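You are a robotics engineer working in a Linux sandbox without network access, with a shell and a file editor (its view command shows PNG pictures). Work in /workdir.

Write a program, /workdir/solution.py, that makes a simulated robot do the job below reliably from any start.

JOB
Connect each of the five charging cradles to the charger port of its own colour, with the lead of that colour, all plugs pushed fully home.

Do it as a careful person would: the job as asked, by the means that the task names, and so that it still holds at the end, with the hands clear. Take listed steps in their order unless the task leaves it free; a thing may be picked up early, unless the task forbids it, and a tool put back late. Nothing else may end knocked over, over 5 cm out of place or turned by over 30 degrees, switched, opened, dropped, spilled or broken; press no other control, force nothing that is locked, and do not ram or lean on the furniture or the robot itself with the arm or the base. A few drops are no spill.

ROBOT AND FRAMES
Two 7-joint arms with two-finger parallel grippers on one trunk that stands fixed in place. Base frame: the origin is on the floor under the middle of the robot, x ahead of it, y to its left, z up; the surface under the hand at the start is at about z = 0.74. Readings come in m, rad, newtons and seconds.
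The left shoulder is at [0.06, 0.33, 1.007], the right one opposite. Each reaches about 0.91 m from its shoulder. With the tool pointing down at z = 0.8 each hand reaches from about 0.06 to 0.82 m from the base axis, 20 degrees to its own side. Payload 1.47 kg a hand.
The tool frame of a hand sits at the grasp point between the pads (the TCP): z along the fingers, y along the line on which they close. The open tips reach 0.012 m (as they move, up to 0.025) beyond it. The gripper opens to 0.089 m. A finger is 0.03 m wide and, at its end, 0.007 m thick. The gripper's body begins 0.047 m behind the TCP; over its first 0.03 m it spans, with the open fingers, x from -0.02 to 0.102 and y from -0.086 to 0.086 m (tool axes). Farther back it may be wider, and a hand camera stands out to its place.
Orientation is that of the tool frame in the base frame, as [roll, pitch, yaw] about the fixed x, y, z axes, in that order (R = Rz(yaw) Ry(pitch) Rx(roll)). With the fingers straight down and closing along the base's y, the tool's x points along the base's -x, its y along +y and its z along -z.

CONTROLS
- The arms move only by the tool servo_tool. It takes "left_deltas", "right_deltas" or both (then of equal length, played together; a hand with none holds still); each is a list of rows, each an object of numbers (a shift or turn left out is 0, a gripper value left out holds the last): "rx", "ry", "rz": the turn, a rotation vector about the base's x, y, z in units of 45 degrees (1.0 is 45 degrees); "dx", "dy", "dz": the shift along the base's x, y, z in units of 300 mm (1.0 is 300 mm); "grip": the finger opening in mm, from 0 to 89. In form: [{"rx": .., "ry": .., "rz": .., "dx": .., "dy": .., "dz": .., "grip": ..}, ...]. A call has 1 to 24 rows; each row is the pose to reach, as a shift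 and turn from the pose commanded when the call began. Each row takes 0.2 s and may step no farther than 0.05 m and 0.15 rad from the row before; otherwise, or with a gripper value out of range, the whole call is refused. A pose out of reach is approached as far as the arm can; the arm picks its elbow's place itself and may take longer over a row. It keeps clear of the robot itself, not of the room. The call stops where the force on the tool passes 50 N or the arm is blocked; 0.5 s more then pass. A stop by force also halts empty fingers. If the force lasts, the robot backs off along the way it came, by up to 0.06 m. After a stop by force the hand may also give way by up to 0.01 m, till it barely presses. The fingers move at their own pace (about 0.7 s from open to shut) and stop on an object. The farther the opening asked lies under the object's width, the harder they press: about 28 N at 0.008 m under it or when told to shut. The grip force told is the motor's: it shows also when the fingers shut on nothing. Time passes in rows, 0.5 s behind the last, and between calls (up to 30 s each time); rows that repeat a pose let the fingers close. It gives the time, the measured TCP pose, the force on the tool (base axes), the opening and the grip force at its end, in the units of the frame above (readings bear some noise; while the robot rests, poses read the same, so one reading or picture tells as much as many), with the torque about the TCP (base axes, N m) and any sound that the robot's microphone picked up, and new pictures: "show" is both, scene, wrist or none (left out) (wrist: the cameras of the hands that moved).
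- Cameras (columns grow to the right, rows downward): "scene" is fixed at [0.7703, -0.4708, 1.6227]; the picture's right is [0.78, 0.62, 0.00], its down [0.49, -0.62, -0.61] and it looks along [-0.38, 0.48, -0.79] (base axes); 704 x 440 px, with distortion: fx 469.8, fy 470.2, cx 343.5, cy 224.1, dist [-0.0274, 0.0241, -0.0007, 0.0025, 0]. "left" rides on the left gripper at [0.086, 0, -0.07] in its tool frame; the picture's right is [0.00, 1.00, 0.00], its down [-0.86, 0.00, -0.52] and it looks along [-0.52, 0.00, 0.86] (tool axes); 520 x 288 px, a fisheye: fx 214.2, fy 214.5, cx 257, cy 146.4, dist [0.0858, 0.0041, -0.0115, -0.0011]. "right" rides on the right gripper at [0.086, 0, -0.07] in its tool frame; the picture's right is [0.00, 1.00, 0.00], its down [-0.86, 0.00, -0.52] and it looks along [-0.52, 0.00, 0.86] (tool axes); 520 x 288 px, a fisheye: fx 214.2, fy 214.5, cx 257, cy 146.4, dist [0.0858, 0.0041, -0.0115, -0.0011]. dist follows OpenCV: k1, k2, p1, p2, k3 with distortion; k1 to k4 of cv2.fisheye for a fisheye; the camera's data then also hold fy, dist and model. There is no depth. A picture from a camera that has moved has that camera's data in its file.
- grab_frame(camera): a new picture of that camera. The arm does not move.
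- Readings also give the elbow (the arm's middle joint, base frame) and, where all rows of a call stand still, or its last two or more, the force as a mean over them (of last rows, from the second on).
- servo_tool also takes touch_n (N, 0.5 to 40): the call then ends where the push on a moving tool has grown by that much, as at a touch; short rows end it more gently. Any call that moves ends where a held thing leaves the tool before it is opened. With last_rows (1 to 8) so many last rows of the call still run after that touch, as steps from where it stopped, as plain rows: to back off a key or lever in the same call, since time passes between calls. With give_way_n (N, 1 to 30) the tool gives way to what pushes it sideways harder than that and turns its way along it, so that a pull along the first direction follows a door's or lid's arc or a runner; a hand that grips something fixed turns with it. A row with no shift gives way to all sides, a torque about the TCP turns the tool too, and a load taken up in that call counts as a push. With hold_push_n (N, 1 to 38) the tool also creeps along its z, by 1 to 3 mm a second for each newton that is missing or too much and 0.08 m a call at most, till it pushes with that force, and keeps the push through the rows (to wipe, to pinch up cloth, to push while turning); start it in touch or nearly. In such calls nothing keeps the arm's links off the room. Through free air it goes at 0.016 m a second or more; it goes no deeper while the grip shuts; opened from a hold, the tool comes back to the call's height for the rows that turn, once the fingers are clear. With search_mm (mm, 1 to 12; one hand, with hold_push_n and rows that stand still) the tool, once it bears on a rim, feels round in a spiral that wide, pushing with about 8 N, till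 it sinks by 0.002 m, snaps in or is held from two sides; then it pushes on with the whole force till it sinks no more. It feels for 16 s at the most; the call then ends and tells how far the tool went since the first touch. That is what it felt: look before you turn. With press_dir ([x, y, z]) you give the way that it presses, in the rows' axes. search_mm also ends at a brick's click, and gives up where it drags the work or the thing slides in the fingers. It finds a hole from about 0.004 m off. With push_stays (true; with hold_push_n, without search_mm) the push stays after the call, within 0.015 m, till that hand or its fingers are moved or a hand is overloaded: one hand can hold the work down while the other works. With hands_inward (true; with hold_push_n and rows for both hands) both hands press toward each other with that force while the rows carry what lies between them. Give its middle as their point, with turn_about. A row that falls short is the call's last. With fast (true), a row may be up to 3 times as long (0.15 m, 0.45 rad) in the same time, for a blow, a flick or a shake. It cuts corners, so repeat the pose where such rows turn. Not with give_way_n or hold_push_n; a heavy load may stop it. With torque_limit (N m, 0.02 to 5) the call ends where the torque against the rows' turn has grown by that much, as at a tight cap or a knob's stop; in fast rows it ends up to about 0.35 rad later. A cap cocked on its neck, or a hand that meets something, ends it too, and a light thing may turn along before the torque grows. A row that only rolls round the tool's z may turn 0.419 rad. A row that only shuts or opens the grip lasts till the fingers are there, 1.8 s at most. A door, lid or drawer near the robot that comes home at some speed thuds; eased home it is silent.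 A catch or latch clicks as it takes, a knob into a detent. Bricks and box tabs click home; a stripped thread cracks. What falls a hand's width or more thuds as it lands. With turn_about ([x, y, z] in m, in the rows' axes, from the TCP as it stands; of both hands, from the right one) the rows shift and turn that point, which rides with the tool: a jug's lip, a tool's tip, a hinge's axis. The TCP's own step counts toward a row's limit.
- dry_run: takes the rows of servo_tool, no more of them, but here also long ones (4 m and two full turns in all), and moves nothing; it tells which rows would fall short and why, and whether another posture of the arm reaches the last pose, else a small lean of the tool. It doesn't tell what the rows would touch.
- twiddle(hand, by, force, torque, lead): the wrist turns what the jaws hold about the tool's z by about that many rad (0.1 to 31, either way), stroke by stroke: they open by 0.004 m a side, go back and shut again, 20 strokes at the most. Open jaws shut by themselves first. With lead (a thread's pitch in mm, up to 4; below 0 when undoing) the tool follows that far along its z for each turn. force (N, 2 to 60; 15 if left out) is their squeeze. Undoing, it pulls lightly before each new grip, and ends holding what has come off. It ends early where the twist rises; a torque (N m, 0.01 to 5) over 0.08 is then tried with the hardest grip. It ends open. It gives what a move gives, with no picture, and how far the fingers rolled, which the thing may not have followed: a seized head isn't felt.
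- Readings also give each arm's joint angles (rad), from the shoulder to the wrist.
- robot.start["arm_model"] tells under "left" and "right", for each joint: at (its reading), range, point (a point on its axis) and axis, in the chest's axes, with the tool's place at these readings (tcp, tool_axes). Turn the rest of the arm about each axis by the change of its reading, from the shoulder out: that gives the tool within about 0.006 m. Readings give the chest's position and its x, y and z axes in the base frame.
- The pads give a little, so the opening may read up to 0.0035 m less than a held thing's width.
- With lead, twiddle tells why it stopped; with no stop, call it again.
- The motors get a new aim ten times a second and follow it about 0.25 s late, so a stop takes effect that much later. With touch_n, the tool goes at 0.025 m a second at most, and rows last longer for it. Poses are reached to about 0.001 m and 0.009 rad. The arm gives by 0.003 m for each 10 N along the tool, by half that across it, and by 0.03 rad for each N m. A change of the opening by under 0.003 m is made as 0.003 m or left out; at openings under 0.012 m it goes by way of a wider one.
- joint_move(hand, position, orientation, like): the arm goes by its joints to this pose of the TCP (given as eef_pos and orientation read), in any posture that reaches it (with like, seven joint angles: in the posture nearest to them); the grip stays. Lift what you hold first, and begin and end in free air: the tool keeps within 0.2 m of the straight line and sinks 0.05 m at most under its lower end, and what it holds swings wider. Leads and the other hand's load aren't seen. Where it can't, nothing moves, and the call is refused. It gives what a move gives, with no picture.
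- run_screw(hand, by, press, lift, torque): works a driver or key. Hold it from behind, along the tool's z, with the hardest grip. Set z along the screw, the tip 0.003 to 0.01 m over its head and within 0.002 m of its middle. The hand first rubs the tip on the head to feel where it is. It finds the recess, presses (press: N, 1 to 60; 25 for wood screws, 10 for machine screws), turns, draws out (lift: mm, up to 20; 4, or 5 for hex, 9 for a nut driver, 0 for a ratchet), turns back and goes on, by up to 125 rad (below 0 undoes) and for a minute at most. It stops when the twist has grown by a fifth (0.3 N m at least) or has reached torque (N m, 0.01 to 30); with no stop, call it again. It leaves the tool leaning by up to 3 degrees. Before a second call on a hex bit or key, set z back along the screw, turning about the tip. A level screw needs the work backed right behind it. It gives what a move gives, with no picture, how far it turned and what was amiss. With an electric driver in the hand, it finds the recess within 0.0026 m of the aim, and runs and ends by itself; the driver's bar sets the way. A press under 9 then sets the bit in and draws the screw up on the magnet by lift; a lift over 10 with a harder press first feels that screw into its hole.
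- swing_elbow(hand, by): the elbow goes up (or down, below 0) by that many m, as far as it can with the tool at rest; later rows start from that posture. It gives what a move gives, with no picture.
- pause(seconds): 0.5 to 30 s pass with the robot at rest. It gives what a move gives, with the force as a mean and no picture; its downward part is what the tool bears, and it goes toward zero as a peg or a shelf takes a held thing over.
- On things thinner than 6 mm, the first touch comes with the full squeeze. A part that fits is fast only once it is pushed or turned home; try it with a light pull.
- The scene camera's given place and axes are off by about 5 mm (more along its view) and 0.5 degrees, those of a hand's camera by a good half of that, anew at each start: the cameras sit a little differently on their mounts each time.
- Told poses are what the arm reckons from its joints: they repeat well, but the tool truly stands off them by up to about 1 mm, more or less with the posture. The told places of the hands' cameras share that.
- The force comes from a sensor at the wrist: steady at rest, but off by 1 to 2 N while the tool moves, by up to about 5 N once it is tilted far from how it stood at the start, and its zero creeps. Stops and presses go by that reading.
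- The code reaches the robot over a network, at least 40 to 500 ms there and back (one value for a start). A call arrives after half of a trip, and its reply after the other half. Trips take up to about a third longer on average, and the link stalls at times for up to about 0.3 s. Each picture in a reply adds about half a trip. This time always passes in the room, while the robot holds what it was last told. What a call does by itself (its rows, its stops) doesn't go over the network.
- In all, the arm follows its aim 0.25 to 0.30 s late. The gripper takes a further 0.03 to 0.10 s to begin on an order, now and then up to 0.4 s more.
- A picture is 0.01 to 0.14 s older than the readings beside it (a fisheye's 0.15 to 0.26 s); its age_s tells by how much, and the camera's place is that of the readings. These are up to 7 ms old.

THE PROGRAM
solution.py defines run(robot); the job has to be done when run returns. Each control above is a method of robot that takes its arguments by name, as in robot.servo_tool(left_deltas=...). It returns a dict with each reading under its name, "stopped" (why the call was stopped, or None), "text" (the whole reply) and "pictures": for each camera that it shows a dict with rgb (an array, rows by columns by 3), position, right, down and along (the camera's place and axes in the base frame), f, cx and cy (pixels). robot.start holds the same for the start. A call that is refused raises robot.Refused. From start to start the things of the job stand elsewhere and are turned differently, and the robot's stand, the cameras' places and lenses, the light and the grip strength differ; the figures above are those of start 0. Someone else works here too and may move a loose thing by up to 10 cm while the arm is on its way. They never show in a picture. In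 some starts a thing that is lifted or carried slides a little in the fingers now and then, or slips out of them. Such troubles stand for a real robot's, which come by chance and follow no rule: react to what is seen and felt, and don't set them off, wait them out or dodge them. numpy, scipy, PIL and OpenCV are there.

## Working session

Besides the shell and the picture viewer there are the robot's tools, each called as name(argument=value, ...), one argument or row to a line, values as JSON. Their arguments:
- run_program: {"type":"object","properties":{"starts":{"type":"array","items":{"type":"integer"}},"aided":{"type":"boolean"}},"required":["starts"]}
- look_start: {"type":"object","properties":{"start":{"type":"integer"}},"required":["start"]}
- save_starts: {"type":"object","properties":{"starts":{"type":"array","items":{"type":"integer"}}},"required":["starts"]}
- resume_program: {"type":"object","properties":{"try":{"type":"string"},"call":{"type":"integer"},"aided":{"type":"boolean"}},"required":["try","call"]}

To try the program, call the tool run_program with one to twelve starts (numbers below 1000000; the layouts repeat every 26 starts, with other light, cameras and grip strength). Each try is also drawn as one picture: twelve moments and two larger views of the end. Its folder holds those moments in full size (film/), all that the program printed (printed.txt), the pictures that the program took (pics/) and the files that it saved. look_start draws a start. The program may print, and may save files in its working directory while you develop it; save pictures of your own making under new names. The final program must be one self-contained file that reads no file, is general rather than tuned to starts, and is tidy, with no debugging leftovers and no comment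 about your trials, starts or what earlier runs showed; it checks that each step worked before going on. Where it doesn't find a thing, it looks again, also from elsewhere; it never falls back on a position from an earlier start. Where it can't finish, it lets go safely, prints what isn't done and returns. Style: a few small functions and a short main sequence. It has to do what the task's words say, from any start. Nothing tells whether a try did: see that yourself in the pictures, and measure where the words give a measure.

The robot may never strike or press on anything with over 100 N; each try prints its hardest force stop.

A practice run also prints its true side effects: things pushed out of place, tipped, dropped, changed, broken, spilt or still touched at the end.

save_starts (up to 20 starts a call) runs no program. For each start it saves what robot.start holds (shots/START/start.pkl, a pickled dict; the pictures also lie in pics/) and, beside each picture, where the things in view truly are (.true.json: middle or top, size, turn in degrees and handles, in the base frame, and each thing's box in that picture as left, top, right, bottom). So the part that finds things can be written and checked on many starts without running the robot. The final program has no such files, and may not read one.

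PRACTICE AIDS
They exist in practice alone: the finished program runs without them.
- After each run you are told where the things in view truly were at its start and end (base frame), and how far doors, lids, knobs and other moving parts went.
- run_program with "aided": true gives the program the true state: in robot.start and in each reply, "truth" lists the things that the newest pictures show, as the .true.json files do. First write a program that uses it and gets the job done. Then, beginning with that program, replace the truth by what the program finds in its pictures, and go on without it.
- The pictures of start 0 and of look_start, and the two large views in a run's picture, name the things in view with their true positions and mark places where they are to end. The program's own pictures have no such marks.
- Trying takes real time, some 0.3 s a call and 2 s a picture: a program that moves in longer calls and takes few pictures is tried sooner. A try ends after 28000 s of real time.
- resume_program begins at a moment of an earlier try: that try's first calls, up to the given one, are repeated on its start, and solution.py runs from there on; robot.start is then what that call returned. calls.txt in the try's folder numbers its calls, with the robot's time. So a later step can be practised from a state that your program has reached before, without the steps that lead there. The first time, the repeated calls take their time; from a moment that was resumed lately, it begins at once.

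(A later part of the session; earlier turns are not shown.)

```bash
cd /workdir; wc -l main.py; sed -n 1,330p main.py
```

```text
899 main.py
"""Connects each charging cradle to the charger port of its colour with the lead of that colour.

Lengths are in metres, angles in radians, forces in newtons.  A plug's place is the middle of the
front face of its body, and its yaw is the way its barrel points.  A socket's name is (colour, kind).
"""
import itertools
from collections import Counter, namedtuple

import cv2
import numpy as np
from scipy.optimize import least_squares
from scipy.spatial.transform import Rotation

TABLE = 0.74
UP = np.array([0.0, 0.0, 1.0])
COLOURS = ("red", "green", "blue", "yellow", "black")
KINDS = ("cradle", "port")
TINTS = ((1.08, 0.34, 0.47), (0.26, 1.01, 0.73), (0.26, 0.65, 2.11), (1.31, 1.4, 0.38))  # RGB over the table's

PLUG_WIDTH, BODY, BARREL, RELIEF = 0.012, 0.024, 0.010, 0.012
PLUG_Z, SOCKET_Z = TABLE + PLUG_WIDTH / 2, TABLE + 0.036
SPAN = 0.39  # how far apart the plugs of a lead may be taken
FINGER_TIP, FINGER_HALF = 0.025, 0.015
PROTRUSION = 0.005  # of a held plug's body beyond the fingers
OPENING, WIDE = 0.024, 0.089
CORD = 0.004
HOVER, CARRY = 0.06, 0.075
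MOST_MOVES = 50
TILTS = np.radians([0, 6, 12, 17])
ARM_STIFFNESS = 2300.0
FULL_PUSH, FIRM_PUSH, TUG = 32.0, 20.0, 4.0
ELBOW_OUT = [-1.5, 0.6, 1.9, 2.0, -0.55, 1.3, -2.45]  # a posture from which no joint winds up over the table
AIM_OFFSETS = ((0, 0), (0, 0.0022), (0, -0.0022), (0.0028, 0), (-0.0028, 0), (0, 0.0044), (0, -0.0044))  # sideways, upward

Shot = namedtuple("Shot", "position rotation width rgb")
Plug = namedtuple("Plug", "place yaw quality")
Grasp = namedtuple("Grasp", "arm place yaw tilt flipped")
Move = namedtuple("Move", "colour plug socket homeward stop room_for", defaults=(None,))


# ---------------------------------------------------------------- geometry

def heading(yaw):
    return grid(np.cos(yaw), np.sin(yaw), 0.0)


def about_z(yaw):
    return Rotation.from_euler("z", yaw).as_matrix()


def wrap(angle):
    return (angle + np.pi) % (2 * np.pi) - np.pi


def distance(a, b):
    return np.linalg.norm(a - b)


def tool_rotation(yaw, tilt):
    """Fingers down and leaning by tilt towards yaw, with the camera behind them."""
    return Rotation.from_euler("yz", [-tilt, yaw]).as_matrix() @ np.diag([-1.0, 1.0, -1.0])


def fingertip_clearance(tilt):
    """How far the fingertips stay over the table round a plug; upright ones pass over a cord beside it."""
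    return np.interp(tilt, [0.1, 0.3], [CORD + 0.0003, 0.0012])


def tool_place(plug_place, yaw, tilt):
    """Where the TCP stands to hold a plug."""
    ahead = PROTRUSION + FINGER_HALF * np.cos(tilt) + FINGER_TIP * np.sin(tilt)
    above = fingertip_clearance(tilt) + FINGER_TIP * np.cos(tilt) + FINGER_HALF * np.sin(tilt) - PLUG_WIDTH / 2
    return plug_place - ahead * heading(yaw) + above * UP


def grid(x, y, z):
    return np.stack(np.broadcast_arrays(x, y, z), -1)


def box(xs, ys, zs):
    return np.array(list(itertools.product(xs, ys, zs)))


def cone(x0, r0, x1, r1):
    angles = np.arange(8) * np.pi / 4
    return np.vstack([grid(x, r * np.cos(angles), r * np.sin(angles)) for x, r in ((x0, r0), (x1, r1))])


PLUG_PARTS = (box((-BODY, 0), (-0.006, 0.006), (-0.006, 0.006)),
              cone(-BODY, 0.004, -BODY - RELIEF, 0.0027),
              cone(-BODY - RELIEF, 0.0019, -BODY - RELIEF - 0.01, 0.0019))


def placed(points, place, yaw):
    return place + points @ about_z(yaw).T


def finger_parts(width):
    """The outline of both fingertips as convex parts, in the tool frame."""
    tip, half = (0.0209, width / 2) if width < 0.05 else (0.0088, width / 2 - 0.0006)
    layers = ((0.014, 0, 0.0013, -0.0007), (0.0163, 0.0013, 0.0067, 0), (0.0085, 0.0013, 0.0135, 0.009))
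    return [box((-x, x), (side * (half + inner), side * (half + outer)), (tip - short, -0.03))
            for side in (1, -1) for x, inner, outer, short in layers]


def hand_parts(width):
    """Convex parts that generously enclose the fingers and their links, in the tool frame."""
    half, tip = width / 2, np.interp(width, [0.03, 0.06, WIDE], [0.0235, 0.019, 0.011])
    return [part for side in (1, -1) for part in (
        box((-0.017, 0.0175), (side * (half - 0.0007), side * (half + 0.008)), (tip, -0.03)),
        box((-0.01, 0.01), (side * half, side * (half + 0.015)), (tip - 0.008, -0.03)),
        np.vstack([box((-0.02, 0.02), (side * half, side * (half + 0.022)), (tip - 0.04,)),
                   box((-0.02, 0.02), (side * half, side * (half + 0.06)), (tip - 0.06,))]),
        box((-0.025, 0.02), (0, side * 0.07), (-0.046, -0.05)))]


# ---------------------------------------------------------------- pictures

def soft(depth, blur):
    return 0.5 + 0.5 * np.tanh(depth / blur)


def ramp(values, low, high):
    return np.clip((values - low) / (high - low), 0, 1)


def colour_maps(ratio):
    """For each lead colour, how much of it (0 to 1) each pixel shows; ratio is the picture over the table's colour."""
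    maps, errors = [], []
    for tint in TINTS:
        mix = np.array([tint, np.ones(3)])
        parts = np.maximum(ratio @ np.linalg.pinv(mix), [0, -0.3])
        light = parts.sum(2)
        errors.append(np.linalg.norm(ratio - parts @ mix, axis=2))
        maps.append(ramp(parts[..., 0] / np.maximum(light, 0.6), 0.15, 0.85) * ramp(light, 0.35, 0.5))
    maps = np.array(maps) * (errors == np.min(errors, 0))
    maps[COLOURS.index("yellow")] *= ramp(ratio[..., 1], 0.55, 0.8)
    brightness = np.float32((ratio * [1, 1, 0.6]).max(2))
    around = np.clip(cv2.morphologyEx(cv2.blur(brightness, (5, 5)), cv2.MORPH_CLOSE, np.ones((27, 27))), 0.55, 1)
    black = ramp(brightness / around, 0.78, 0.36) * ramp(cv2.dilate(maps.max(0), np.ones((3, 3))), 0.4, 0.1)
    return dict(zip(COLOURS, np.float32([*maps, black])))


class Camera:
    """A hand's fisheye: its lens and its mount in the tool frame."""

    def __init__(self, picture, position, rotation):
        self.place = (picture["position"] - position) @ rotation
        self.axes = np.array([picture[axis] for axis in ("right", "down", "along")]) @ rotation
        self.focal, self.centre = np.array([picture["f"], picture["fy"]]), np.array([picture["cx"], picture["cy"]])
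        self.bend = [*picture["dist"][::-1], 1]
        rows, columns = picture["rgb"].shape[:2]
        flat = (grid(np.arange(columns), np.arange(rows)[:, None], 0)[..., :2] - self.centre) / self.focal
        radius = np.linalg.norm(flat, axis=2, keepdims=True) + 1e-9
        angles = np.linspace(0, 1.25, 500)
        angle = np.interp(radius, angles * np.polyval(self.bend, angles ** 2), angles)
        self.rays = np.concatenate([flat / radius * np.sin(angle), np.cos(angle)], 2)
        self.lit = angle[..., 0] < 1.08

    def project(self, points):
        radius = np.linalg.norm(points[..., :2], axis=-1, keepdims=True) + 1e-12
        angle = np.arctan2(radius, points[..., 2:])
        bent = angle * np.polyval(self.bend, np.minimum(angle, 1.25) ** 2)
        return self.centre + self.focal * points[..., :2] * bent / radius

    def depth_inside(self, parts, place, axes, rays):
        """By how many pixels each ray lies within the outline of convex parts, seen from this place and axes."""
        depths = []
        for part in parts:
            part = (part - place) @ axes.T
            hull = part[cv2.convexHull(np.float32(1000 * part[:, :2] / part[:, 2:]), returnPoints=False)[:, 0]]
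            normals = np.cross(hull, np.roll(hull, -1, 0))
            depths.append((rays @ (normals / np.linalg.norm(normals, axis=1, keepdims=True)).T).min(-1))
        return np.max(depths, 0) * self.focal[0]

    def calibrate(self, shot_pairs):
        """Corrects the mount till the fingers show where they are; the shots of a pair share one opening."""
        def mount(change):
            return self.place + change[:3] / 1000, Rotation.from_rotvec(change[3:] / 100).as_matrix() @ self.axes

        def misfit(change, blur):
            errors = [soft(self.depth_inside(parts, *mount(change), rays), blur) - dark for parts, rays, dark in samples]
            return np.concatenate([*errors, change[:3] * 0.25, change[3:] * 4])

        samples, change = [], np.zeros(6)
        for pair in shot_pairs:
            parts, brightness = finger_parts(pair[0].width), np.max([shot.rgb for shot in pair], (0, 3))
            depth = self.depth_inside(parts, self.place, self.axes, self.rays)
            tips = np.arange(len(depth))[:, None] < np.nonzero(depth > 0)[0].min() + 42
            finger = np.median(brightness[tips & (depth > 5)])
            behind = np.maximum(cv2.dilate(cv2.blur(brightness, (3, 3)), np.ones((5, 5))), 2.2 * finger + 1)
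            near = tips & (abs(depth) < 12)
            samples.append((parts, self.rays[near], ramp((behind - brightness) / (behind - finger), 0.19, 0.81)[near]))
        for blur in (4, 2, 0.8):
            change = least_squares(misfit, change, args=(blur,), loss="cauchy", f_scale=0.3, max_nfev=15).x
        self.place, self.axes = mount(change)
        log("mount", change.round(1))


class View:
    """A hand camera's picture, placed in the base frame."""

    def __init__(self, camera, shot):
        self.camera, self.rgb = camera, shot.rgb
        self.position, self.axes = shot.position + shot.rotation @ camera.place, camera.axes @ shot.rotation.T
        hand = camera.depth_inside(hand_parts(shot.width), camera.place, camera.axes, camera.rays) > 0
        self.clear = np.float32(camera.lit & ~hand)
        table = grid(np.arange(0.36, 0.7, 0.003)[:, None], np.arange(-0.55, 0.55, 0.003), TABLE)
        pixels = self.sample(self.rgb, table)[self.sample(self.clear, table) > 0.99]
        wood = np.median(pixels[pixels[:, 0] >= 1.3 * pixels[:, 2]], axis=0)
        self.colours = {name: found * self.clear for name, found in colour_maps(self.rgb / wood).items()}

    def sample(self, image, points):
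        pixels = self.camera.project((points - self.position) @ self.axes.T)
        return cv2.remap(image, np.float32(pixels), None, cv2.INTER_LINEAR)

    def depth_inside(self, parts, window):
        return self.camera.depth_inside(parts, self.position, self.axes, self.camera.rays[window])

    def pixel_size(self, point):
        return distance(point, self.position) / self.camera.focal[0]

    def window(self, point, radius):
        """The indices of the pixels round a point."""
        away = distance(point, self.position)
        near = self.camera.rays @ (self.axes @ (point - self.position)) > away * np.cos(radius / away)
        return np.nonzero(near * self.clear)


# ---------------------------------------------------------------- arms

class Arm:
    def __init__(self, robot, name):
        self.robot, self.name, self.side = robot, name, 1 if name == "left" else -1
        self.shoulder = np.array([0.06, 0.33 * self.side, 1.007])
        self.yaw, self.heard_pop = 0.0, False
        self.read(robot.start)
        self.camera = Camera(robot.start["pictures"][name], self.position, self.rotation)
        self.sockets = {}

    def read(self, reply):
        self.position = np.array(reply[f"{self.name}_eef_pos"])
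        self.rotation = Rotation.from_euler("xyz", reply[f"{self.name}_orientation"]).as_matrix()
        self.force, self.width = np.array(reply[f"{self.name}_force"]), reply[f"{self.name}_width"]
        self.yaw += wrap(np.arctan2(-self.rotation[0, 1], self.rotation[1, 1]) - self.yaw)
        self.tilt = np.arcsin(-self.rotation[2, 0])
        self.stopped, self.snapped = bool(reply["stopped"]), "snap" in reply["text"]
        self.joints = reply[f"{self.name}_joint angles"]
        self.heard_pop |= "pop" in reply["text"]

    def servo(self, steps, grip=None, **options):
        """Plays (shift, turn) steps, each counted from the pose now commanded."""
        rows = [dict(zip(("dx", "dy", "dz", "rx", "ry", "rz"), map(float, [*shift / 0.3, *turn / (np.pi / 4)])))
                for shift, turn in steps]
        if grip is not None:
            rows[0]["grip"] = float(1000 * grip)
        self.read(self.robot.servo_tool(**{f"{self.name}_deltas": rows}, **options))

    def shift(self, by, pace=0.02, **options):
        count = int(np.clip(np.ceil(np.linalg.norm(by) / pace), 1, 24))
        self.servo([(by * (i + 1) / count, np.zeros(3)) for i in range(count)], **options)

    def grip(self, width):
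        self.shift(np.zeros(3), grip=width)

    def go(self, place, yaw=None, tilt=None, pace=0.045, **options):
        """Goes straight to a pose and tells whether it got there."""
        goal = np.array([*place, self.yaw if yaw is None else yaw, self.tilt if tilt is None else tilt])
        for _ in range(6):
            way = goal - [*self.position, self.yaw, self.tilt]
            count = int(max(np.linalg.norm(way[:3]) / pace, np.linalg.norm(way[3:]) / 0.13)) + 1
            turns = [tool_rotation(*(goal - way * (1 - (i + 1) / count))[3:]) @ self.rotation.T for i in range(min(count, 20))]
            self.servo([(way[:3] * (i + 1) / count, Rotation.from_matrix(turn).as_rotvec()) for i, turn in enumerate(turns)],
                       **options)
            if self.stopped or count <= 20:
                break
        return not self.stopped and distance(self.position, place) < 0.006 and abs(self.yaw - goal[3]) < 0.06

    def unwind(self):
        """Takes the arm, high over the table, into the posture with its elbow out if it has left that."""
        if self.joints[1] < 0:
            before = self.joints
            self.rise(TABLE + 0.28)
            self.read(self.robot.joint_move(hand=self.name, position=self.position.tolist(), like=ELBOW_OUT,
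                                            orientation=Rotation.from_matrix(self.rotation).as_euler("xyz").tolist()))
            log("unwind", self.name, before, self.joints)

    def settle_at(self, place, yaw, tilt):
        for _ in range(3):
            self.read(self.robot.pause(seconds=0.5))
            if abs(self.position - place).max() < 0.0006 or not self.go(place, yaw, tilt, pace=0.005):
                break

    def rise(self, height):
        if self.position[2] < height - 0.01:
            self.shift((height - self.position[2]) * UP, pace=0.03)

    def photograph(self):
        self.read(self.robot.pause(seconds=0.6))
        rgb = self.robot.grab_frame(camera=self.name)["pictures"][self.name]["rgb"]
        return Shot(self.position, self.rotation, self.width, np.float32(rgb))

    def look(self):
        return View(self.camera, self.photograph())

    def nearest_yaw(self, place, yaw):
        """The yaw nearest to this one that the wrist can take there."""
        way = place - self.shoulder
        middle = np.arctan2(way[1], way[0]) + self.side * np.radians(70)
        return middle + np.clip(wrap(yaw - middle), *np.radians([-105, 105]))

    def reaches(self, plug_place, yaw, tilt):
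        along = tool_rotation(yaw, tilt)[:, 2]
        wrist = tool_place(plug_place, yaw, tilt) - 0.247 * along - self.shoulder
        stretch = np.hypot(wrist @ along, np.linalg.norm(np.cross(wrist, along)) - 0.076)
        return 0.2 < stretch < 0.615 and abs(self.nearest_yaw(plug_place, yaw) - yaw) < 0.03

    def tilt_for(self, *poses):
        """The least tilt at which the hand holds a plug at each of these (place, yaw), or None."""
        return next((tilt for tilt in TILTS if all(self.reaches(*pose, tilt) for pose in poses)), None)

    def go_with(self, plug_place, yaw, tilt, **options):
        """Goes to where the hand holds a plug of this place and yaw."""
        return self.go(tool_place(plug_place, yaw, tilt), yaw, tilt, **options)


# ---------------------------------------------------------------- finding the sockets

def face_template(half_width, low, high, zs, framed):
    ys = abs(np.arange(-20, 21) * 0.002)
```

```bash
cd /workdir; sed -n 330,620p main.py
```

```text
    ys = abs(np.arange(-20, 21) * 0.002)
    inside = (ys < half_width) & (zs > low) & (zs < high)
    around = (ys < half_width + 0.006) & (zs > low - 0.008) & (zs < high + 0.006 * framed) & ~inside
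    return np.float32(inside / inside.sum() - around / around.sum())


def find_faces(views):
    """Rough places of the sockets, from the coloured cradle fronts and port labels."""
    xs, ys, zs = np.arange(0.5, 0.85, 0.004), np.arange(-0.65, 0.65, 0.002), np.arange(-0.007, 0.075, 0.002)[:, None]
    templates = {"cradle": face_template(0.029, 0, 0.062, zs, False), "port": face_template(0.016, 0.019, 0.066, zs, True)}
    layers = [np.dstack([*(ramp(view.colours[colour], 0.45, 0.8) for colour in COLOURS), view.clear]) for view in views]
    scores = {name: [] for name in itertools.product(COLOURS, KINDS)}
    for x in xs:
        shown = sum(view.sample(layer, grid(x, ys, TABLE + zs)) / (0.01 + (ys[:, None] - view.position[1]) ** 2) ** 2
                    for view, layer in zip(views, layers))
        for colour, kind in scores:
            share = np.float32(shown[..., COLOURS.index(colour)] / (shown[..., -1] + 1e-6))
            scores[colour, kind].append(cv2.matchTemplate(share, templates[kind], cv2.TM_CCORR)[0])
    ys = ys[20:-20]
    charger = np.median([ys[np.max(scores[colour, "port"], 0).argmax()] for colour in COLOURS])
    found = {}
    for name, score in scores.items():
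        score = np.array(score) * ((abs(ys - charger) < 0.11) == (name[1] == "port"))
        row, column = np.unravel_index(score.argmax(), score.shape)
        log("face", name, score.max().round(2), xs[row].round(3), ys[column].round(3), quiet=True)
        if score.max() > 0.3:
            found[name] = np.array([xs[row], ys[column], SOCKET_Z])
    return found


def find_hole(view, colour, guess):
    """The middle of a socket's hole near the guess, or None."""
    offsets = np.arange(-80, 81) * 0.0002
    face = view.sample(view.rgb.max(2), guess + grid(0, offsets, offsets[:, None]))
    radius = np.hypot(offsets[45:-45], offsets[45:-45, None])
    template = (radius > 0.003) & (radius < 0.0039) if colour == "black" else radius > 0.0032
    template = cv2.GaussianBlur(np.float32(template), (0, 0), 0.6 * view.pixel_size(guess) / 0.0002)
    _, score, _, (column, row) = cv2.minMaxLoc(cv2.matchTemplate(face, template, cv2.TM_CCOEFF_NORMED))
    ray = guess + [0, offsets[column + 35], offsets[row + 35]] - view.position
    log("hole", colour, round(score, 2), (view.position + ray * (SOCKET_Z - view.position[2]) / ray[2]).round(4), quiet=True)
    return view.position + ray * (SOCKET_Z - view.position[2]) / ray[2] if score > 0.4 else None


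def onto_line(sockets):
    """The sockets moved onto the straight line that they form, and the yaw that points into them."""
    points = np.array(list(sockets.values()))
    line = least_squares(lambda k: np.polyval(k, points[:, 1]) - points[:, 0], [0, np.median(points[:, 0])],
                         loss="soft_l1", f_scale=0.001).x
    return {name: np.array([np.polyval(line, y), y, z]) for name, (_, y, z) in sockets.items()}, -np.arctan(line[0])


# ---------------------------------------------------------------- finding the plugs

def cord_shown(view, colour, place, yaw):
    """How well a cord of this colour shows behind a plug of this place and yaw."""
    tail = grid(-BODY - np.arange(0.013, 0.034, 0.002)[:, None], np.arange(-0.006, 0.0061, 0.001), 0)
    return ramp(view.sample(view.colours[colour], placed(tail, place, yaw)).max(1), 0, 0.4).mean()


def fit_plug(view, colour, middle):
    """The plug that best explains the colour round a point of the table."""
    def pose(state):
        return middle + [state[0] / 1000, state[1] / 1000, 0] + 0.013 * heading(state[2] / 10), state[2] / 10

    def depth(state):
        return view.depth_inside([placed(part, *pose(state)) for part in PLUG_PARTS], window)

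    def misfit(state, blur):
        return (soft(depth(state), blur) - shown) * seen

    window = view.window(middle, 0.04)
    shown = ramp(view.colours[colour][window], 0, 0.8)
    seen = 1 - np.max([view.colours[other][window] for other in COLOURS if other not in (colour, "black")], 0)
    starts = [np.array([0, 0, 10 * yaw]) for yaw in np.pi + np.arange(24) * np.pi / 12]
    costs = np.array([np.sum(misfit(state, 1.5) ** 2) for state in starts])
    dips = [i for i in np.argsort(costs) if costs[i] <= min(costs[i - 1], costs[(i + 1) % len(costs)])][:2]
    fits = [least_squares(misfit, starts[i], args=(1.0,), max_nfev=15, ftol=1e-4) for i in {*dips, dips[0] - 12}]
    pixel = view.pixel_size(middle)
    state = min(fits, key=lambda fit: fit.cost - 4e-5 / pixel ** 2 * cord_shown(view, colour, *pose(fit.x))).x
    inside = depth(state)
    body, rim = inside > 0, (inside < -1) & (inside > -1 - 0.003 / pixel)
    quality = shown[body].sum() / max(seen[body].sum(), BODY * PLUG_WIDTH / pixel ** 2) - shown[rim].sum() / max(rim.sum(), 1)
    return Plug(pose(state)[0], wrap(pose(state)[1]), quality)


def find_plugs(view, colour, ground):
    """Plugs of a colour that lie on the open part of this ground."""
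    plane, open_part = ground
    shown = view.sample(view.colours[colour], plane)
    blobs = cv2.GaussianBlur(shown, (0, 0), 4.5) - 0.6 * cv2.GaussianBlur(shown, (0, 0), 14)
    peaks = np.argwhere((blobs == cv2.dilate(blobs, np.ones((17, 17)))) & (blobs > 0.28) & open_part)
    peaks = sorted(map(tuple, peaks), key=lambda at: -blobs[at])[:5]
    return [plug for plug in (fit_plug(view, colour, plane[at]) for at in peaks) if plug.quality > 0.5]


def distinct(plugs):
    """The plugs, surest first, without second sightings."""
    kept = []
    for plug in sorted(plugs, key=lambda plug: -plug.quality):
        if all(distance(middle_of(plug), middle_of(other)) > 0.012 for other in kept):
            kept.append(plug)
    return kept


def middle_of(plug):
    return plug.place - BODY / 2 * heading(plug.yaw)


def trace_lead(view, colour, plug):
    """Yields (distance, point, yaw) along the lead from the face of its plug, as far as its cord shows."""
    point, yaw = plug.place, plug.yaw
    bends, steps = np.linspace(-0.6, 0.6, 25), np.arange(0.003, 0.018, 0.002)[:, None, None]
    for back in np.arange(0.002, 0.13, 0.002):
        if back > BODY + RELIEF:
            shown = view.sample(view.colours[colour], point - 0.002 * UP - steps * heading(yaw + bends)).mean(0) - 0.1 * abs(bends)
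            if shown.max() < 0.15:
                return
            yaw += 0.5 * bends[shown.argmax()]
        point = point - 0.002 * heading(yaw)
        yield back, point, yaw


def crossing(view, colour, plug):
    """How far behind its face another cord last lies over the plug or the start of its cord; 0 if none does."""
    foreign = 1.5 * np.max([view.colours[other] for other in COLOURS[:-1]], 0) if colour == "black" else view.clear - view.colours[colour]
    crossed = [back for back, point, _ in trace_lead(view, colour, plug)
               if 0.003 < back < 0.06 and view.sample(foreign, (point + np.interp(back, [BODY, 0.04], [0.005, -0.003]) * UP)[None, None]) > 0.65]
    return max(crossed, default=0)


# ---------------------------------------------------------------- the bench

class Bench:
    """Both arms, and what they know of the row of sockets."""

    def __init__(self, robot):
        self.arms = [Arm(robot, "left"), Arm(robot, "right")]
        self.sockets, self.filled, self.plugs, self.views = {}, set(), {}, []
        self.setbacks, self.misses, self.pulls = Counter(), Counter(), Counter()
        self.yaw = self.face = self.middle = 0.0

    def survey(self):
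        """Calibrates the cameras and finds the row, looking from more places while a socket is missing."""
        views = []
        for arm in self.arms:
            arm.unwind()
            shots = []
            for x, y, z, tilt, opening in ((0.53, 0.14, 0.9, 0, WIDE), (0.5, 0.14, 0.88, 0.6, WIDE),
                                           (0.5, 0.31, 0.88, 0.6, OPENING), (0.53, 0.31, 0.9, 0, OPENING)):
                arm.go(np.array([x, y * arm.side, z]), 0, tilt, grip=opening)
                shots.append(arm.photograph())
            arm.camera.calibrate([shots[:2], shots[2:]])
            views += [View(arm.camera, shot) for shot in shots[1:3]]
        found = find_faces(views)
        for y in (0.38, 0.2, 0.05):
            if len(found) < len(COLOURS) * len(KINDS):
                found = find_faces(views := views + [self.look_from(arm, [0.48, y * arm.side, 0.88], 0.5) for arm in self.arms])
        if len(found) > 1:
            self.sockets, self.yaw = onto_line(found)
            self.face, self.middle, _ = np.median(list(self.sockets.values()), 0)

    def measure_sockets(self, arm):
        """Finds the hole of each socket that this hand reaches, from the pose in which it will bring the plug."""
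        holes = {}
        for name, guess in sorted(self.sockets.items(), key=lambda item: -arm.side * item[1][1]):
            tilt = arm.tilt_for((guess, self.yaw))
            for standoff in (0.05, 0.035, 0.065) if tilt is not None else ():
                self.make_room(arm, guess)
                arm.go_with(guess - standoff * heading(self.yaw), self.yaw, tilt, grip=WIDE)
                if (hole := find_hole(arm.look(), name[0], guess)) is not None:
                    holes[name] = hole
                    break
        arm.sockets = onto_line(holes)[0] if len(holes) > 2 else holes
        log("sockets", arm.name, {k: v.round(4).tolist() for k, v in arm.sockets.items()}, np.degrees(self.yaw).round(1), quiet=True)

    def make_room(self, arm, place):
        """Takes the other hand out of the way to this place."""
        other = self.arms[self.arms[0] is arm]
        if other.side * (other.position[1] - place[1]) < 0.3 or other.position[2] < TABLE + 0.15:
            other.rise(TABLE + 0.15)
            y = other.side * max(other.side * place[1] + 0.32, other.side * self.middle + 0.2)
            other.go(np.array([0.42, y, TABLE + 0.22]), 0, TILTS[2])

    def look_from(self, arm, place, tilt):
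        self.make_room(arm, place)
        arm.rise(TABLE + 0.13)
        arm.go(np.array(place), 0, tilt, grip=WIDE)
        view = arm.look()
        arm.unwind()
        return view

    def empty_sockets(self, colour):
        return [name for name in self.sockets if name[0] == colour and name not in self.filled]

    def ends(self, colour):
        """The places of a lead's plugs, loose or plugged in."""
        return [plug.place for plug in self.plugs[colour]] + [self.sockets[name] for name in self.filled if name[0] == colour]

    def in_row(self, points, margin):
        """Whether points lie within this margin of the room that the cradles, the charger and the appliances take."""
        ys, depth = [point[1] for point in self.sockets.values()], (points - [self.face, self.middle, 0]) @ heading(self.yaw)
        return ((depth > -margin) & (points[..., 1] > min(ys) - 0.035 - margin) & (points[..., 1] < max(ys) + 0.035 + margin)
                & (points[..., 2] < TABLE + np.where(depth > 0.06, 0.2, 0.08)))

    def under_loop(self, colour, points):
        """Whether points lie on the V-shaped ground that this lead's cord will take once both its ends are in."""
        ys = [point[1] for name, point in self.sockets.items() if name[0] == colour]
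        if len(ys) < 2:
            return np.zeros(points.shape[:-1], bool)
        half = np.ptp(ys) / 2
        apex = BODY + RELIEF + np.sqrt(max((SPAN / 2) ** 2 - half ** 2, 0))
        return self.face - points[..., 0] < np.interp(abs(points[..., 1] - np.mean(ys)), [0, half, half + 0.025],
                                                      [apex + 0.025, 0.085, 0.04], right=-1)

    def find_loose_plugs(self):
        """Finds the plugs that lie on the table; looks from more places while one is unsure."""
        wanted = {colour: len(self.empty_sockets(colour)) for colour in COLOURS}
        found, self.views = {colour: [] for colour in COLOURS}, []
        for back, aside, height in ((0.19, 0.19, 0.23), (0.13, 0.35, 0.17), (0.13, 0.06, 0.17), (0.24, 0.25, 0.19)):
            for arm in sorted(self.arms, key=lambda arm: arm.position[2]):
                view = self.look_from(arm, [max(self.face - back, 0.4), self.middle + arm.side * aside, TABLE + height], 0)
                self.views.append(view)
                for colour in filter(wanted.get, COLOURS):
                    found[colour] = distinct(found[colour] + find_plugs(view, colour, self.open_table(view.position, 0.4)))
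            if all(sum(plug.quality > 0.62 for plug in found[colour]) >= wanted[colour] for colour in COLOURS):
                break
        self.plugs = {colour: found[colour][:wanted[colour]] for colour in COLOURS}
        for colour in filter(wanted.get, COLOURS):
            log("plugs", colour, [show(p) for p in found[colour]], truth=colour)
        log("joints", *[np.round(arm.joints, 1) for arm in self.arms], quiet=True)

    def open_table(self, centre, reach):
        """A millimetre grid over the table round this point, and where on it a plug can lie."""
        xs = np.arange(max(centre[0] - reach, self.face - 0.34), min(centre[0] + reach, self.face + 0.07), 0.001)
        plane = grid(xs[:, None], centre[1] + np.arange(-reach, reach, 0.001), PLUG_Z)
        return plane, ~self.in_row(plane, 0.008)

    def clear_of_row(self, grasp):
        outline = np.vstack([*hand_parts(OPENING)[:-1], box((-0.02, 0.11), (-0.086, 0.086), (-0.047,))])
        points = tool_place(grasp.place, grasp.yaw, grasp.tilt) + outline @ tool_rotation(grasp.yaw, grasp.tilt).T
        return not self.in_row(points, 0.002).any()

    def direct_grasp(self, plug, socket):
        """The best grasp in which one hand can take the plug to the socket, or None."""
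        grasps = []
        for arm in self.arms:
            yaw = arm.nearest_yaw(plug.place, plug.yaw)
            if socket in arm.sockets and abs(wrap(yaw - plug.yaw)) < 0.05:
                tilt = arm.tilt_for((plug.place, yaw), (arm.sockets[socket], self.yaw))
                grasps += [] if tilt is None else [Grasp(arm, plug.place, yaw, tilt, False)]
        return min(filter(self.clear_of_row, grasps), default=None,
                   key=lambda grasp: grasp.tilt + 0.1 * distance(grasp.arm.shoulder, grasp.arm.sockets[socket]))

    def shifting_grasp(self, point, yaw, stop):
        """The best grasp of a lead at this point that serves to lay it down near the stop, or None."""
        options = []
        for arm, flipped in itertools.product(self.arms, (False, True)):
            hand_yaw = arm.nearest_yaw(point, yaw + np.pi * flipped)
            askew, place = abs(wrap(hand_yaw - yaw - np.pi * flipped)), point + BODY / 2 * heading(hand_yaw)
            tilt = arm.tilt_for((place, hand_yaw))
            if askew < 0.2 and tilt is not None and self.clear_of_row(grasp := Grasp(arm, place, hand_yaw, tilt, flipped)):
                options.append((flipped + askew + tilt - 0.5 * arm.side * (stop[1] + point[1]), grasp))
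        return min(options, key=lambda option: option[0], default=(0, None))[1]

    def bare_spot(self, grasp, move):
        """The grasp's (place, yaw) that lays its plug on bare table near the move's stop, outside the loops, or None."""
        xs, ys = self.face + np.arange(-0.32, 0, 0.002), np.arange(-0.54, 0.54, 0.002)
        plane = grid(xs[:, None], ys, PLUG_Z)
        taken, seen = np.any([[view.sample(image, plane) * (abs(ys - view.position[1]) < 0.33) > level
                               for image, level in ((np.max(list(view.colours.values()), 0), 0.3), (view.clear, 0.99))]
                              for view in self.views], 0)
        loops = [self.under_loop(colour, plane + [0.03, 0, 0]) for colour in COLOURS
                 if colour == move.room_for or not self.empty_sockets(colour)]
        other_end = max(self.ends(move.colour), key=lambda end: distance(end, move.plug.place))
        costs = (2 * cv2.GaussianBlur(np.float32(taken | ~seen), (0, 0), 8) + np.linalg.norm(plane - move.stop, axis=2)
                 + cv2.blur(np.float32(np.any(loops or [0 * seen], 0)), (9, 9))
                 + 2 * np.maximum(np.linalg.norm(plane - other_end, axis=2) - (SPAN - 0.04), 0))
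        spots, costs = plane[28:-35:3, ::3].reshape(-1, 3), costs[28:-35:3, ::3].ravel()
        bend = move.plug.place - SPAN / 2 * heading(move.plug.yaw)
        for spot in spots[np.argsort(costs)]:
            yaw = np.clip(np.arctan2(spot[1] - bend[1], 0.2), -0.7, 0.7)
            hand_yaw = grasp.arm.nearest_yaw(spot, yaw + np.pi * grasp.flipped)
            place, yaw = spot + BODY / 2 * heading(hand_yaw), hand_yaw - np.pi * grasp.flipped
            if grasp.arm.reaches(place, hand_yaw, grasp.tilt) and (
                    move.room_for or all(self.direct_grasp(Plug(spot + [0.025, y, 0], yaw, 1), move.socket) for y in (-0.02, 0.02))):
                return place, hand_yaw
        return None


# ---------------------------------------------------------------- choosing a move
```

```bash
cd /workdir; sed -n 620,900p main.py; cat build.sh; cat tools/dev.py; cat tools/lg.sh; cat tools/top.py | head -50
```

```text
def in_the_way(bench, colour):
    """The loose plugs of other leads, each with its colour, that this lead's cord would come to lie over."""
    return [(other, plug) for other, plugs in bench.plugs.items() for plug in plugs if other != colour
            and bench.under_loop(colour, np.array([plug.place + BARREL * heading(plug.yaw), middle_of(plug)])).any()]


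def haul(bench, colour):
    """How far, and which way, a lead has to travel along the row."""
    return (np.mean([point[1] for name, point in bench.sockets.items() if name[0] == colour])
            - np.mean([end[1] for end in bench.ends(colour)]))


def effort(bench, colour):
    """Low for a lead that is begun or has little in its way, high for one that has to cross the others."""
    far = abs(haul(bench, colour))
    return len(in_the_way(bench, colour)) + 2 * len(bench.empty_sockets(colour)) + 6 * (far > 0.18) + far + bench.setbacks[colour]


def lead_move(bench, colour):
    """The next move of a lead.  It keeps its U without a twist: the plug on the side it travels to goes first."""
    way = np.sign(haul(bench, colour)) or 1
    plugs = sorted(bench.plugs[colour], key=lambda plug: way * plug.place[1])
    names = sorted(bench.empty_sockets(colour), key=lambda name: way * bench.sockets[name][1])
    if len(plugs) == 1:
        name = min(names, key=lambda name: distance(bench.sockets[name], plugs[0].place))
        return Move(colour, plugs[0], name, True, bench.sockets[name] - [0.2, 0, 0])
    near, far = (bench.sockets[name] for name in names)
    slack = distance(far, plugs[0].place) < SPAN
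    if not slack and way * (plugs[1].place[1] - near[1]) > -0.05:
        return Move(colour, plugs[0], names[0], True, near - [0.2, 0.1 * way, 0])
    return Move(colour, plugs[1], names[1], slack, near - [0.22, -0.04 * way, 0])


def next_move(bench):
    """Goes on with the easiest lead, but first takes plugs out of its way; None if no plug is left to move."""
    bench.find_loose_plugs()
    colours = [colour for colour in COLOURS if bench.plugs[colour] and bench.setbacks[colour] < 10]
    if not colours:
        return None
    colour = min(colours, key=lambda colour: effort(bench, colour))
    log("effort", {c: round(effort(bench, c), 1) for c in colours}, quiet=True)
    for other, plug in sorted(in_the_way(bench, colour), key=lambda item: item[1].place[0]):
        if bench.setbacks[other] < 4:
            return Move(other, plug, None, False, middle_of(plug), colour)
    return lead_move(bench, colour)


# ---------------------------------------------------------------- handling a plug

def hover(bench, grasp, opening=OPENING):
    bench.make_room(grasp.arm, grasp.place)
    grasp.arm.rise(TABLE + 0.11)
    return grasp.arm.go_with(np.array([*grasp.place[:2], PLUG_Z + HOVER]), grasp.yaw, grasp.tilt, grip=opening)


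def grasp_for(bench, move):
    """The best grasp of the plug's body, or None, and whether it goes straight home."""
    direct = bench.direct_grasp(move.plug, move.socket) if move.homeward else None
    return direct or bench.shifting_grasp(middle_of(move.plug), move.plug.yaw, move.stop), direct is not None


def inspect(bench, move):
    """Looks at the plug from just above it, following it if it lies elsewhere; gives the view and the move, or None."""
    for _ in range(3):
        guess = move.plug
        grasp = grasp_for(bench, move)[0] or bench.shifting_grasp(middle_of(guess) - [0.04, 0, 0], 0, move.stop)
        if grasp is None:
            return None
        hover(bench, grasp)
        view = grasp.arm.look()
        found = find_plugs(view, move.colour, bench.open_table(middle_of(guess), 0.04))
        log("inspect", grasp.arm.name, [show(p) for p in found], truth=move.colour)
        if not found:
            return None
        move = move._replace(plug=min(found, key=lambda plug: distance(middle_of(plug), middle_of(guess))))
        if distance(move.plug.place, guess.place) < 0.008 and abs(wrap(move.plug.yaw - guess.yaw)) < 0.25:
            return view, move
    return None


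def holds_plug(arm):
    return abs(arm.width - PLUG_WIDTH) < 0.0016


def let_go(arm):
    arm.grip(OPENING)
    arm.shift(HOVER * UP, touch_n=TUG)


def pinch(bench, grasp, opening=OPENING):
    """Brings the fingers down and closes them, unless they meet something; gives how far above their aim they stand."""
    arm, goal = grasp.arm, tool_place(grasp.place, grasp.yaw, grasp.tilt)
    if hover(bench, grasp, opening) and arm.go(goal + 0.012 * UP, grasp.yaw, grasp.tilt, touch_n=4):
        arm.settle_at(goal + 0.012 * UP, grasp.yaw, grasp.tilt)
        arm.shift((goal[2] - arm.position[2]) * UP, pace=0.003, touch_n=4)
        if arm.stopped:
            arm.shift(0.001 * UP)
        if arm.position[2] - goal[2] < CORD:
            arm.grip(0)
    log("pick", 0, arm.name, "tilt", np.degrees(grasp.tilt).round(), "yaw", np.degrees(grasp.yaw).round(), "flip", grasp.flipped,
        "off", (1000 * (arm.position - goal)).round(1), "w", arm.width, "F", arm.force, held=grasp)
    return arm.position[2] - goal[2]


def pull_clear(bench, view, move, crossed):
    """Draws a plug out backwards from under a cord or away from the row, by its lead behind what is in the way."""
    least = max(crossed + 0.02, 0.034) + 0.015 * (bench.pulls[move.colour] % 3)
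    grasps = (bench.shifting_grasp(point, yaw, point) for back, point, yaw in trace_lead(view, move.colour, move.plug) if back >= least)
    grasp = next(filter(None, grasps), None)
    if grasp is not None:
        arm, low = grasp.arm, (fingertip_clearance(grasp.tilt) - 0.0007) * UP
        pinch(bench, grasp._replace(place=grasp.place - low), OPENING - 0.004)
        if 0.001 < arm.width < PLUG_WIDTH:
            place = grasp.place + (crossed + 0.04) * heading(grasp.yaw) * (1 if grasp.flipped else -1)
            place[0] = np.clip(place[0] - 0.01, bench.face - 0.3, bench.face - 0.07)
            arm.go_with(place, grasp.yaw, grasp.tilt, touch_n=TUG)
        log("pull", crossed, arm.position, "w", arm.width, "F", arm.force, held=grasp)
        let_go(arm)


def carry(bench, grasp, place, yaw):
    """Takes the held plug over the leads to above this pose; stops where a cord tugs or it leaves the fingers."""
    arm = grasp.arm
    bench.make_room(arm, place)
    goal = tool_place(np.array([*place[:2], PLUG_Z + CARRY]), yaw, grasp.tilt)
    lifted = np.array([min(arm.position[0], bench.face - 0.06), arm.position[1], goal[2]])
    arrived = holds_plug(arm) and arm.go(lifted, touch_n=TUG) and holds_plug(arm) and arm.go(goal, yaw, grasp.tilt, touch_n=TUG)
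    log("carry", arrived, arm.position, "w", arm.width, "F", arm.force, held=grasp)
    return arrived and holds_plug(arm)


def lay_down(arm):
    """Lowers the held plug till it lies on the table, and lets go."""
    if holds_plug(arm):
        arm.shift((tool_place((PLUG_Z + 0.0005) * UP, arm.yaw, arm.tilt)[2] - arm.position[2]) * UP, pace=0.005, touch_n=3)
    log("lay", arm.position, "w", arm.width, "F", arm.force)
    let_go(arm)


def shift_plug(bench, grasp, move):
    """Lays the held plug on a bare place, or else back where it was; tells which."""
    pose = bench.bare_spot(grasp, move)
    log("spot", pose)
    arrived = pose is not None and carry(bench, grasp, *pose)
    if not arrived:
        carry(bench, grasp, grasp.place, grasp.yaw)
    lay_down(grasp.arm)
    return arrived


def push(arm, ahead, least):
    """Pushes the plug on till it snaps home or stands firm against at least this force; gives whether it snapped, and its travel."""
    idle = arm.force
    arm.shift(0.022 * ahead, pace=0.0015, touch_n=2.5)
    start, snapped, load, advance = arm.position, arm.snapped, 0, np.inf
    steps = [(round((idle - arm.force) @ ahead, 1), arm.position.tolist())]
    for _ in range(14):
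        if snapped or load > FULL_PUSH or (advance < 0.0006 and load > max(least, 7 + 3000 * distance(arm.position, start))):
            break
        before = arm.position
        arm.shift(0.003 * ahead, pace=0.0015)
        snapped, load, advance = arm.snapped, (idle - arm.force) @ ahead, (arm.position - before) @ ahead
        steps.append((round(load, 1), round(1000 * advance, 1), snapped))
    if snapped:
        arm.shift(0.002 * ahead)
    travel = (arm.position - start) @ ahead
    log("press" if least else "push", snapped, round(1000 * travel, 1), steps, "F", arm.force - idle, "end", arm.position)
    arm.shift(-max((idle - arm.force) @ ahead - 3, 0) / ARM_STIFFNESS * ahead, pace=0.004)
    return snapped, travel


def insert(bench, grasp, socket, high):
    """Pushes the plug, held before its socket and this far down the fingers, home; tells whether it snapped in."""
    arm, yaw, tilt, ahead = grasp.arm, bench.yaw, grasp.tilt, heading(bench.yaw)
    before = arm.sockets[socket] - (BARREL + 0.007) * ahead + high * UP
    for aside, up in AIM_OFFSETS:
        aim = before + aside * heading(yaw + np.pi / 2) + up * UP
        if not (arm.go_with(aim, yaw, tilt, touch_n=TUG) and holds_plug(arm)):
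            break
        arm.settle_at(tool_place(aim, yaw, tilt), yaw, tilt)
        log("aim", socket, aside, up, held=grasp, picture=True)
        snapped, travel = push(arm, ahead, 0)
        if not snapped and travel > 0.005:
            arm.grip(OPENING - 0.004)
            arm.shift(-0.004 * ahead)
            arm.grip(0)
            snapped, _ = push(arm, ahead, 0)
        if snapped:
            let_go(arm)
            bench.filled.add(socket)
            return True
        arm.go_with(aim, yaw, tilt, pace=0.005)
    return False


def take(bench, grasp, direct, move):
    """Picks the plug up and takes it home, or to a better place; tells whether that worked."""
    arm = grasp.arm
    high = pinch(bench, grasp, OPENING - (0.006 if bench.misses[move.colour] % 2 else 0.002))
    if not holds_plug(arm):
        let_go(arm)
        return False
    if not direct:
        return shift_plug(bench, grasp, move)
    if not carry(bench, grasp, arm.sockets[move.socket] - 0.055 * heading(bench.yaw), bench.yaw):
        carry(bench, grasp, grasp.place, grasp.yaw)
        lay_down(arm)
        return False
    if insert(bench, grasp, move.socket, high):
        return True
    shift_plug(bench, grasp, move)
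    return False


def make_move(bench, move):
    """Has a close look at the plug and moves it; draws it clear first if it is covered or has been missed."""
    colour, seen = move.colour, inspect(bench, move)
    if seen is None:
        bench.setbacks[colour] += 1
        return
    view, move = seen
    (grasp, direct), crossed = grasp_for(bench, move), crossing(view, colour, move.plug)
    log("crossed", crossed, bench.pulls[colour], bench.misses[colour], quiet=True)
    if grasp is None or bench.pulls[colour] - bench.misses[colour] < (2 if crossed else -1):
        pull_clear(bench, view, move, crossed)
        bench.pulls[colour] += 1
        bench.setbacks[colour] += 0.5
    elif take(bench, grasp, direct, move):
        bench.pulls[colour] = bench.misses[colour] = 0
    else:
        bench.misses[colour] += 1
        bench.setbacks[colour] += 1


def check_sockets(bench):
    """Grips the plug in each socket and presses it fully home; notes which sockets hold one."""
    for socket in sorted(bench.sockets, key=lambda name: bench.sockets[name][1]):
        grasps = [Grasp(arm, arm.sockets[socket] - 0.001 * heading(bench.yaw), bench.yaw, arm.tilt_for((arm.sockets[socket], bench.yaw)), False)
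                  for arm in bench.arms if socket in arm.sockets]
        grasp = min(grasps, key=lambda grasp: distance(grasp.arm.shoulder, grasp.place), default=None)
        if grasp is not None:
            pinch(bench, grasp)
            if holds_plug(grasp.arm):
                push(grasp.arm, heading(bench.yaw), FIRM_PUSH)
                bench.filled.add(socket)
            elif grasp.arm.width < CORD:
                bench.filled.discard(socket)
            let_go(grasp.arm)
    for arm in bench.arms:
        arm.heard_pop = False
    log("CHECK", len(bench.filled))


def connect_all(bench):
    """Moves plugs till none is left loose, checking the sockets then and whenever a plug is heard to pop out."""
    idle = 0
    for _ in range(MOST_MOVES):
        move = next_move(bench) if len(bench.filled) < len(bench.sockets) else None
        if move:
            log("MOVE", move.colour, move.socket[1] if move.socket else "X", show(move.plug), move.stop.round(3), move.homeward, move.room_for)
            make_move(bench, move)
        if not move or any(arm.heard_pop for arm in bench.arms):
            check_sockets(bench)
            idle += not move
            if len(bench.filled) == len(bench.sockets) or idle == 3:
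                return


def run(robot):
    bench = Bench(robot)
    bench.survey()
    for arm in bench.arms:
        bench.measure_sockets(arm)
    connect_all(bench)
    for arm in bench.arms:
        bench.look_from(arm, [0.45, 0.25 * arm.side, 1.0], 0)
    for name in itertools.product(COLOURS, KINDS):
        if name not in bench.filled:
            print("not done: the %s %s is not plugged in" % name)
#!/bin/bash
cd /workdir; cat main.py tools/dev.py > solution.py; python -c "import solution"


# ================================================================ DEV ONLY
import time as _time
_S = dict(truth=[], clock=0, t0=_time.time(), n=0, calls=0)
np.set_printoptions(suppress=True, linewidth=250, legacy="1.25")
_lines = []


def show(p):
    return "(%.4f %.4f %.0fd q%.2f)" % (*p.place[:2], np.degrees(p.yaw), p.quality)


def _true_plugs(colour=None):
    out = []
    for t in _S["truth"] or []:
        if t["name"].endswith("plug") and (colour is None or t["name"].startswith(colour)):
            y = np.radians(t["yaw"] + 90)
            out.append((np.array(t["centre"]) + 0.013 * heading(y), y, t["tilt"], t["name"]))
    return out


def log(*words, quiet=False, truth=None, held=None, picture=False):
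    words = list(words)
    if held is not None and _S["aided"]:
        arm = held.arm
        _S["robot"].grab_frame(camera=arm.name)
        exp = arm.position - tool_place(np.zeros(3), arm.yaw, arm.tilt)
        ps = _true_plugs()
        if ps:
            p = min(ps, key=lambda p: distance(p[0], exp))
            words += ["| INHAND", (1000 * (p[0] - exp) @ about_z(arm.yaw)).round(1), "dyaw %.0f tilt %.0f" % (np.degrees(wrap(p[1] - arm.yaw)), p[2]), p[0].round(4)]
    if truth and _S["aided"]:
        words += ["| TRUE"] + ["(%.4f %.4f %.3f %.0fd t%.0f)" % (*p[0], np.degrees(wrap(p[1])), p[2]) for p in _true_plugs(truth)]
    line = "%6.1f #%d %s" % (_S["clock"], _S["calls"], " ".join(map(str, words)))
    with open("log.txt", "a") as f:
        f.write(line + "\n")


class _Spy:
    def __init__(self, robot):
        self._r, self.start, self.Refused = robot, robot.start, robot.Refused

    def __getattr__(self, name):
        def call(**kw):
            r = getattr(self._r, name)(**kw)
            _S["calls"] += 1
            _S["clock"] = r.get("clock", _S["clock"])
            if r.get("truth") is not None:
                _S["truth"] = r["truth"]
            if r.get("stopped") and not ("touch_n" in kw and kw["touch_n"] == 2.5):
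                log("  STOP", r["stopped"])
            for l in r["text"].split("\n"):
                if l.startswith("heard") and "snap" not in l or "out of reach" in l:
                    log("  ", l)
            return r
        return call


_look = Arm.look
def _spy_look(self):
    import pickle, os
    shot = self.photograph()
    pickle.dump((self.name, self.camera.place, self.camera.axes, tuple(shot[:3]) + (np.uint8(shot.rgb),), _S["truth"]), open("shot%04d.pkl" % _S["calls"], "wb"))
    return View(self.camera, shot)
Arm.look = _spy_look

_run = run
def run(robot):
    import pickle, traceback
    spy = _Spy(robot)
    _S.update(robot=spy, aided="truth" in robot.start)
    pickle.dump(robot.start, open("start.pkl", "wb"))
    try:
        _run(spy)
    except Exception:
        log(traceback.format_exc())
        print(traceback.format_exc())
    print("clock %.0f wall %.0f calls %d" % (_S["clock"], _time.time() - _S["t0"], _S["calls"]))
#!/bin/bash
# lg.sh run from to [width]
awk -v a=$2 -v b=$3 '{n=substr($2,2)+0; if(n>=a&&n<=b)print}' /workdir/runs/$1/log.txt | grep -v -E ' (face|hole|sockets|mount) ' | sed -e 's/: the force on the tool changed.*/ touch/' -e 's/\[(.*)\] F/F/' | cut -c1-${4:-190}
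import sys; sys.path.insert(0,'/workdir/tools')
from sh import *
import re
def row(run):
    for l in open(f'/workdir/runs/{run}/log.txt'):
        if ' sockets left' in l:
            d=eval(l[l.index('{'):l.rindex('}')+1]); p=d['blue','cradle']; return p[0],p[1]-0.255
def top(run,ns,res=0.0018):
    face,c=row(run); S=shots(run)
    xs=face+np.arange(0.06,-0.42,-res); ys=c+np.arange(0.52,-0.52,-res)
    G=m.grid(xs[:,None],ys,0.745); best=np.zeros(G.shape[:2]); img=np.zeros(G.shape,np.float32)
    for n in ns:
        v=view(run,n); w=(v.sample(v.clear,G)>0.99)/np.linalg.norm(G-v.position,axis=2); k=w>best
        img[k]=v.sample(v.rgb,G)[k]; best=np.maximum(best,w)
    img=np.ascontiguousarray(img[:,:,::-1].astype(np.uint8))
    for d in (0,.1,.2,.3):
        r=int((0.06+d)/res); img[r,::6]=255
    for y in np.arange(-.4,.5,.1): img[::6,int((0.52-y)/res)]=255
    cv2.putText(img,f'{run[1:3]}_{run[9:]}:{ns[-1]}',(5,img.shape[0]-6),0,0.55,(255,255,255),2)
    return img
def overviews(run):
    """pairs of consecutive overview shots"""
    S=shots(run); P={n:pickle.load(open(f'/workdir/runs/{run}/shot{n:04d}.pkl','rb')) for n in S}
    hi=[n for n in S if P[n][3][0][2]>0.93]
    return [(a,b) for a,b in zip(hi,hi[1:]) if P[a][0]!=P[b][0] and S.index(b)==S.index(a)+1]
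if __name__=='__main__':
    o=[]
    for a in sys.argv[2:]:
        r,n=a.split(':'); k,s=r.split('_'); run='%03d_start%s'%(int(k),s); O=overviews(run)
        for p in (O if n=='all' else [min(O,key=lambda p:abs(p[1]-int(q))) for q in n.split(',')]): o.append(top(run,p))
    mont(o,'/workdir/v/a.png',int(sys.argv[1]),{'1':2,'2':1.4,'3':1.0,'4':0.8}[sys.argv[1]])
```

```bash
cd /workdir; python tools/top.py 3 13_1:80,140,215,285,365,440,490,700,1100
```

```text
(no output)
```

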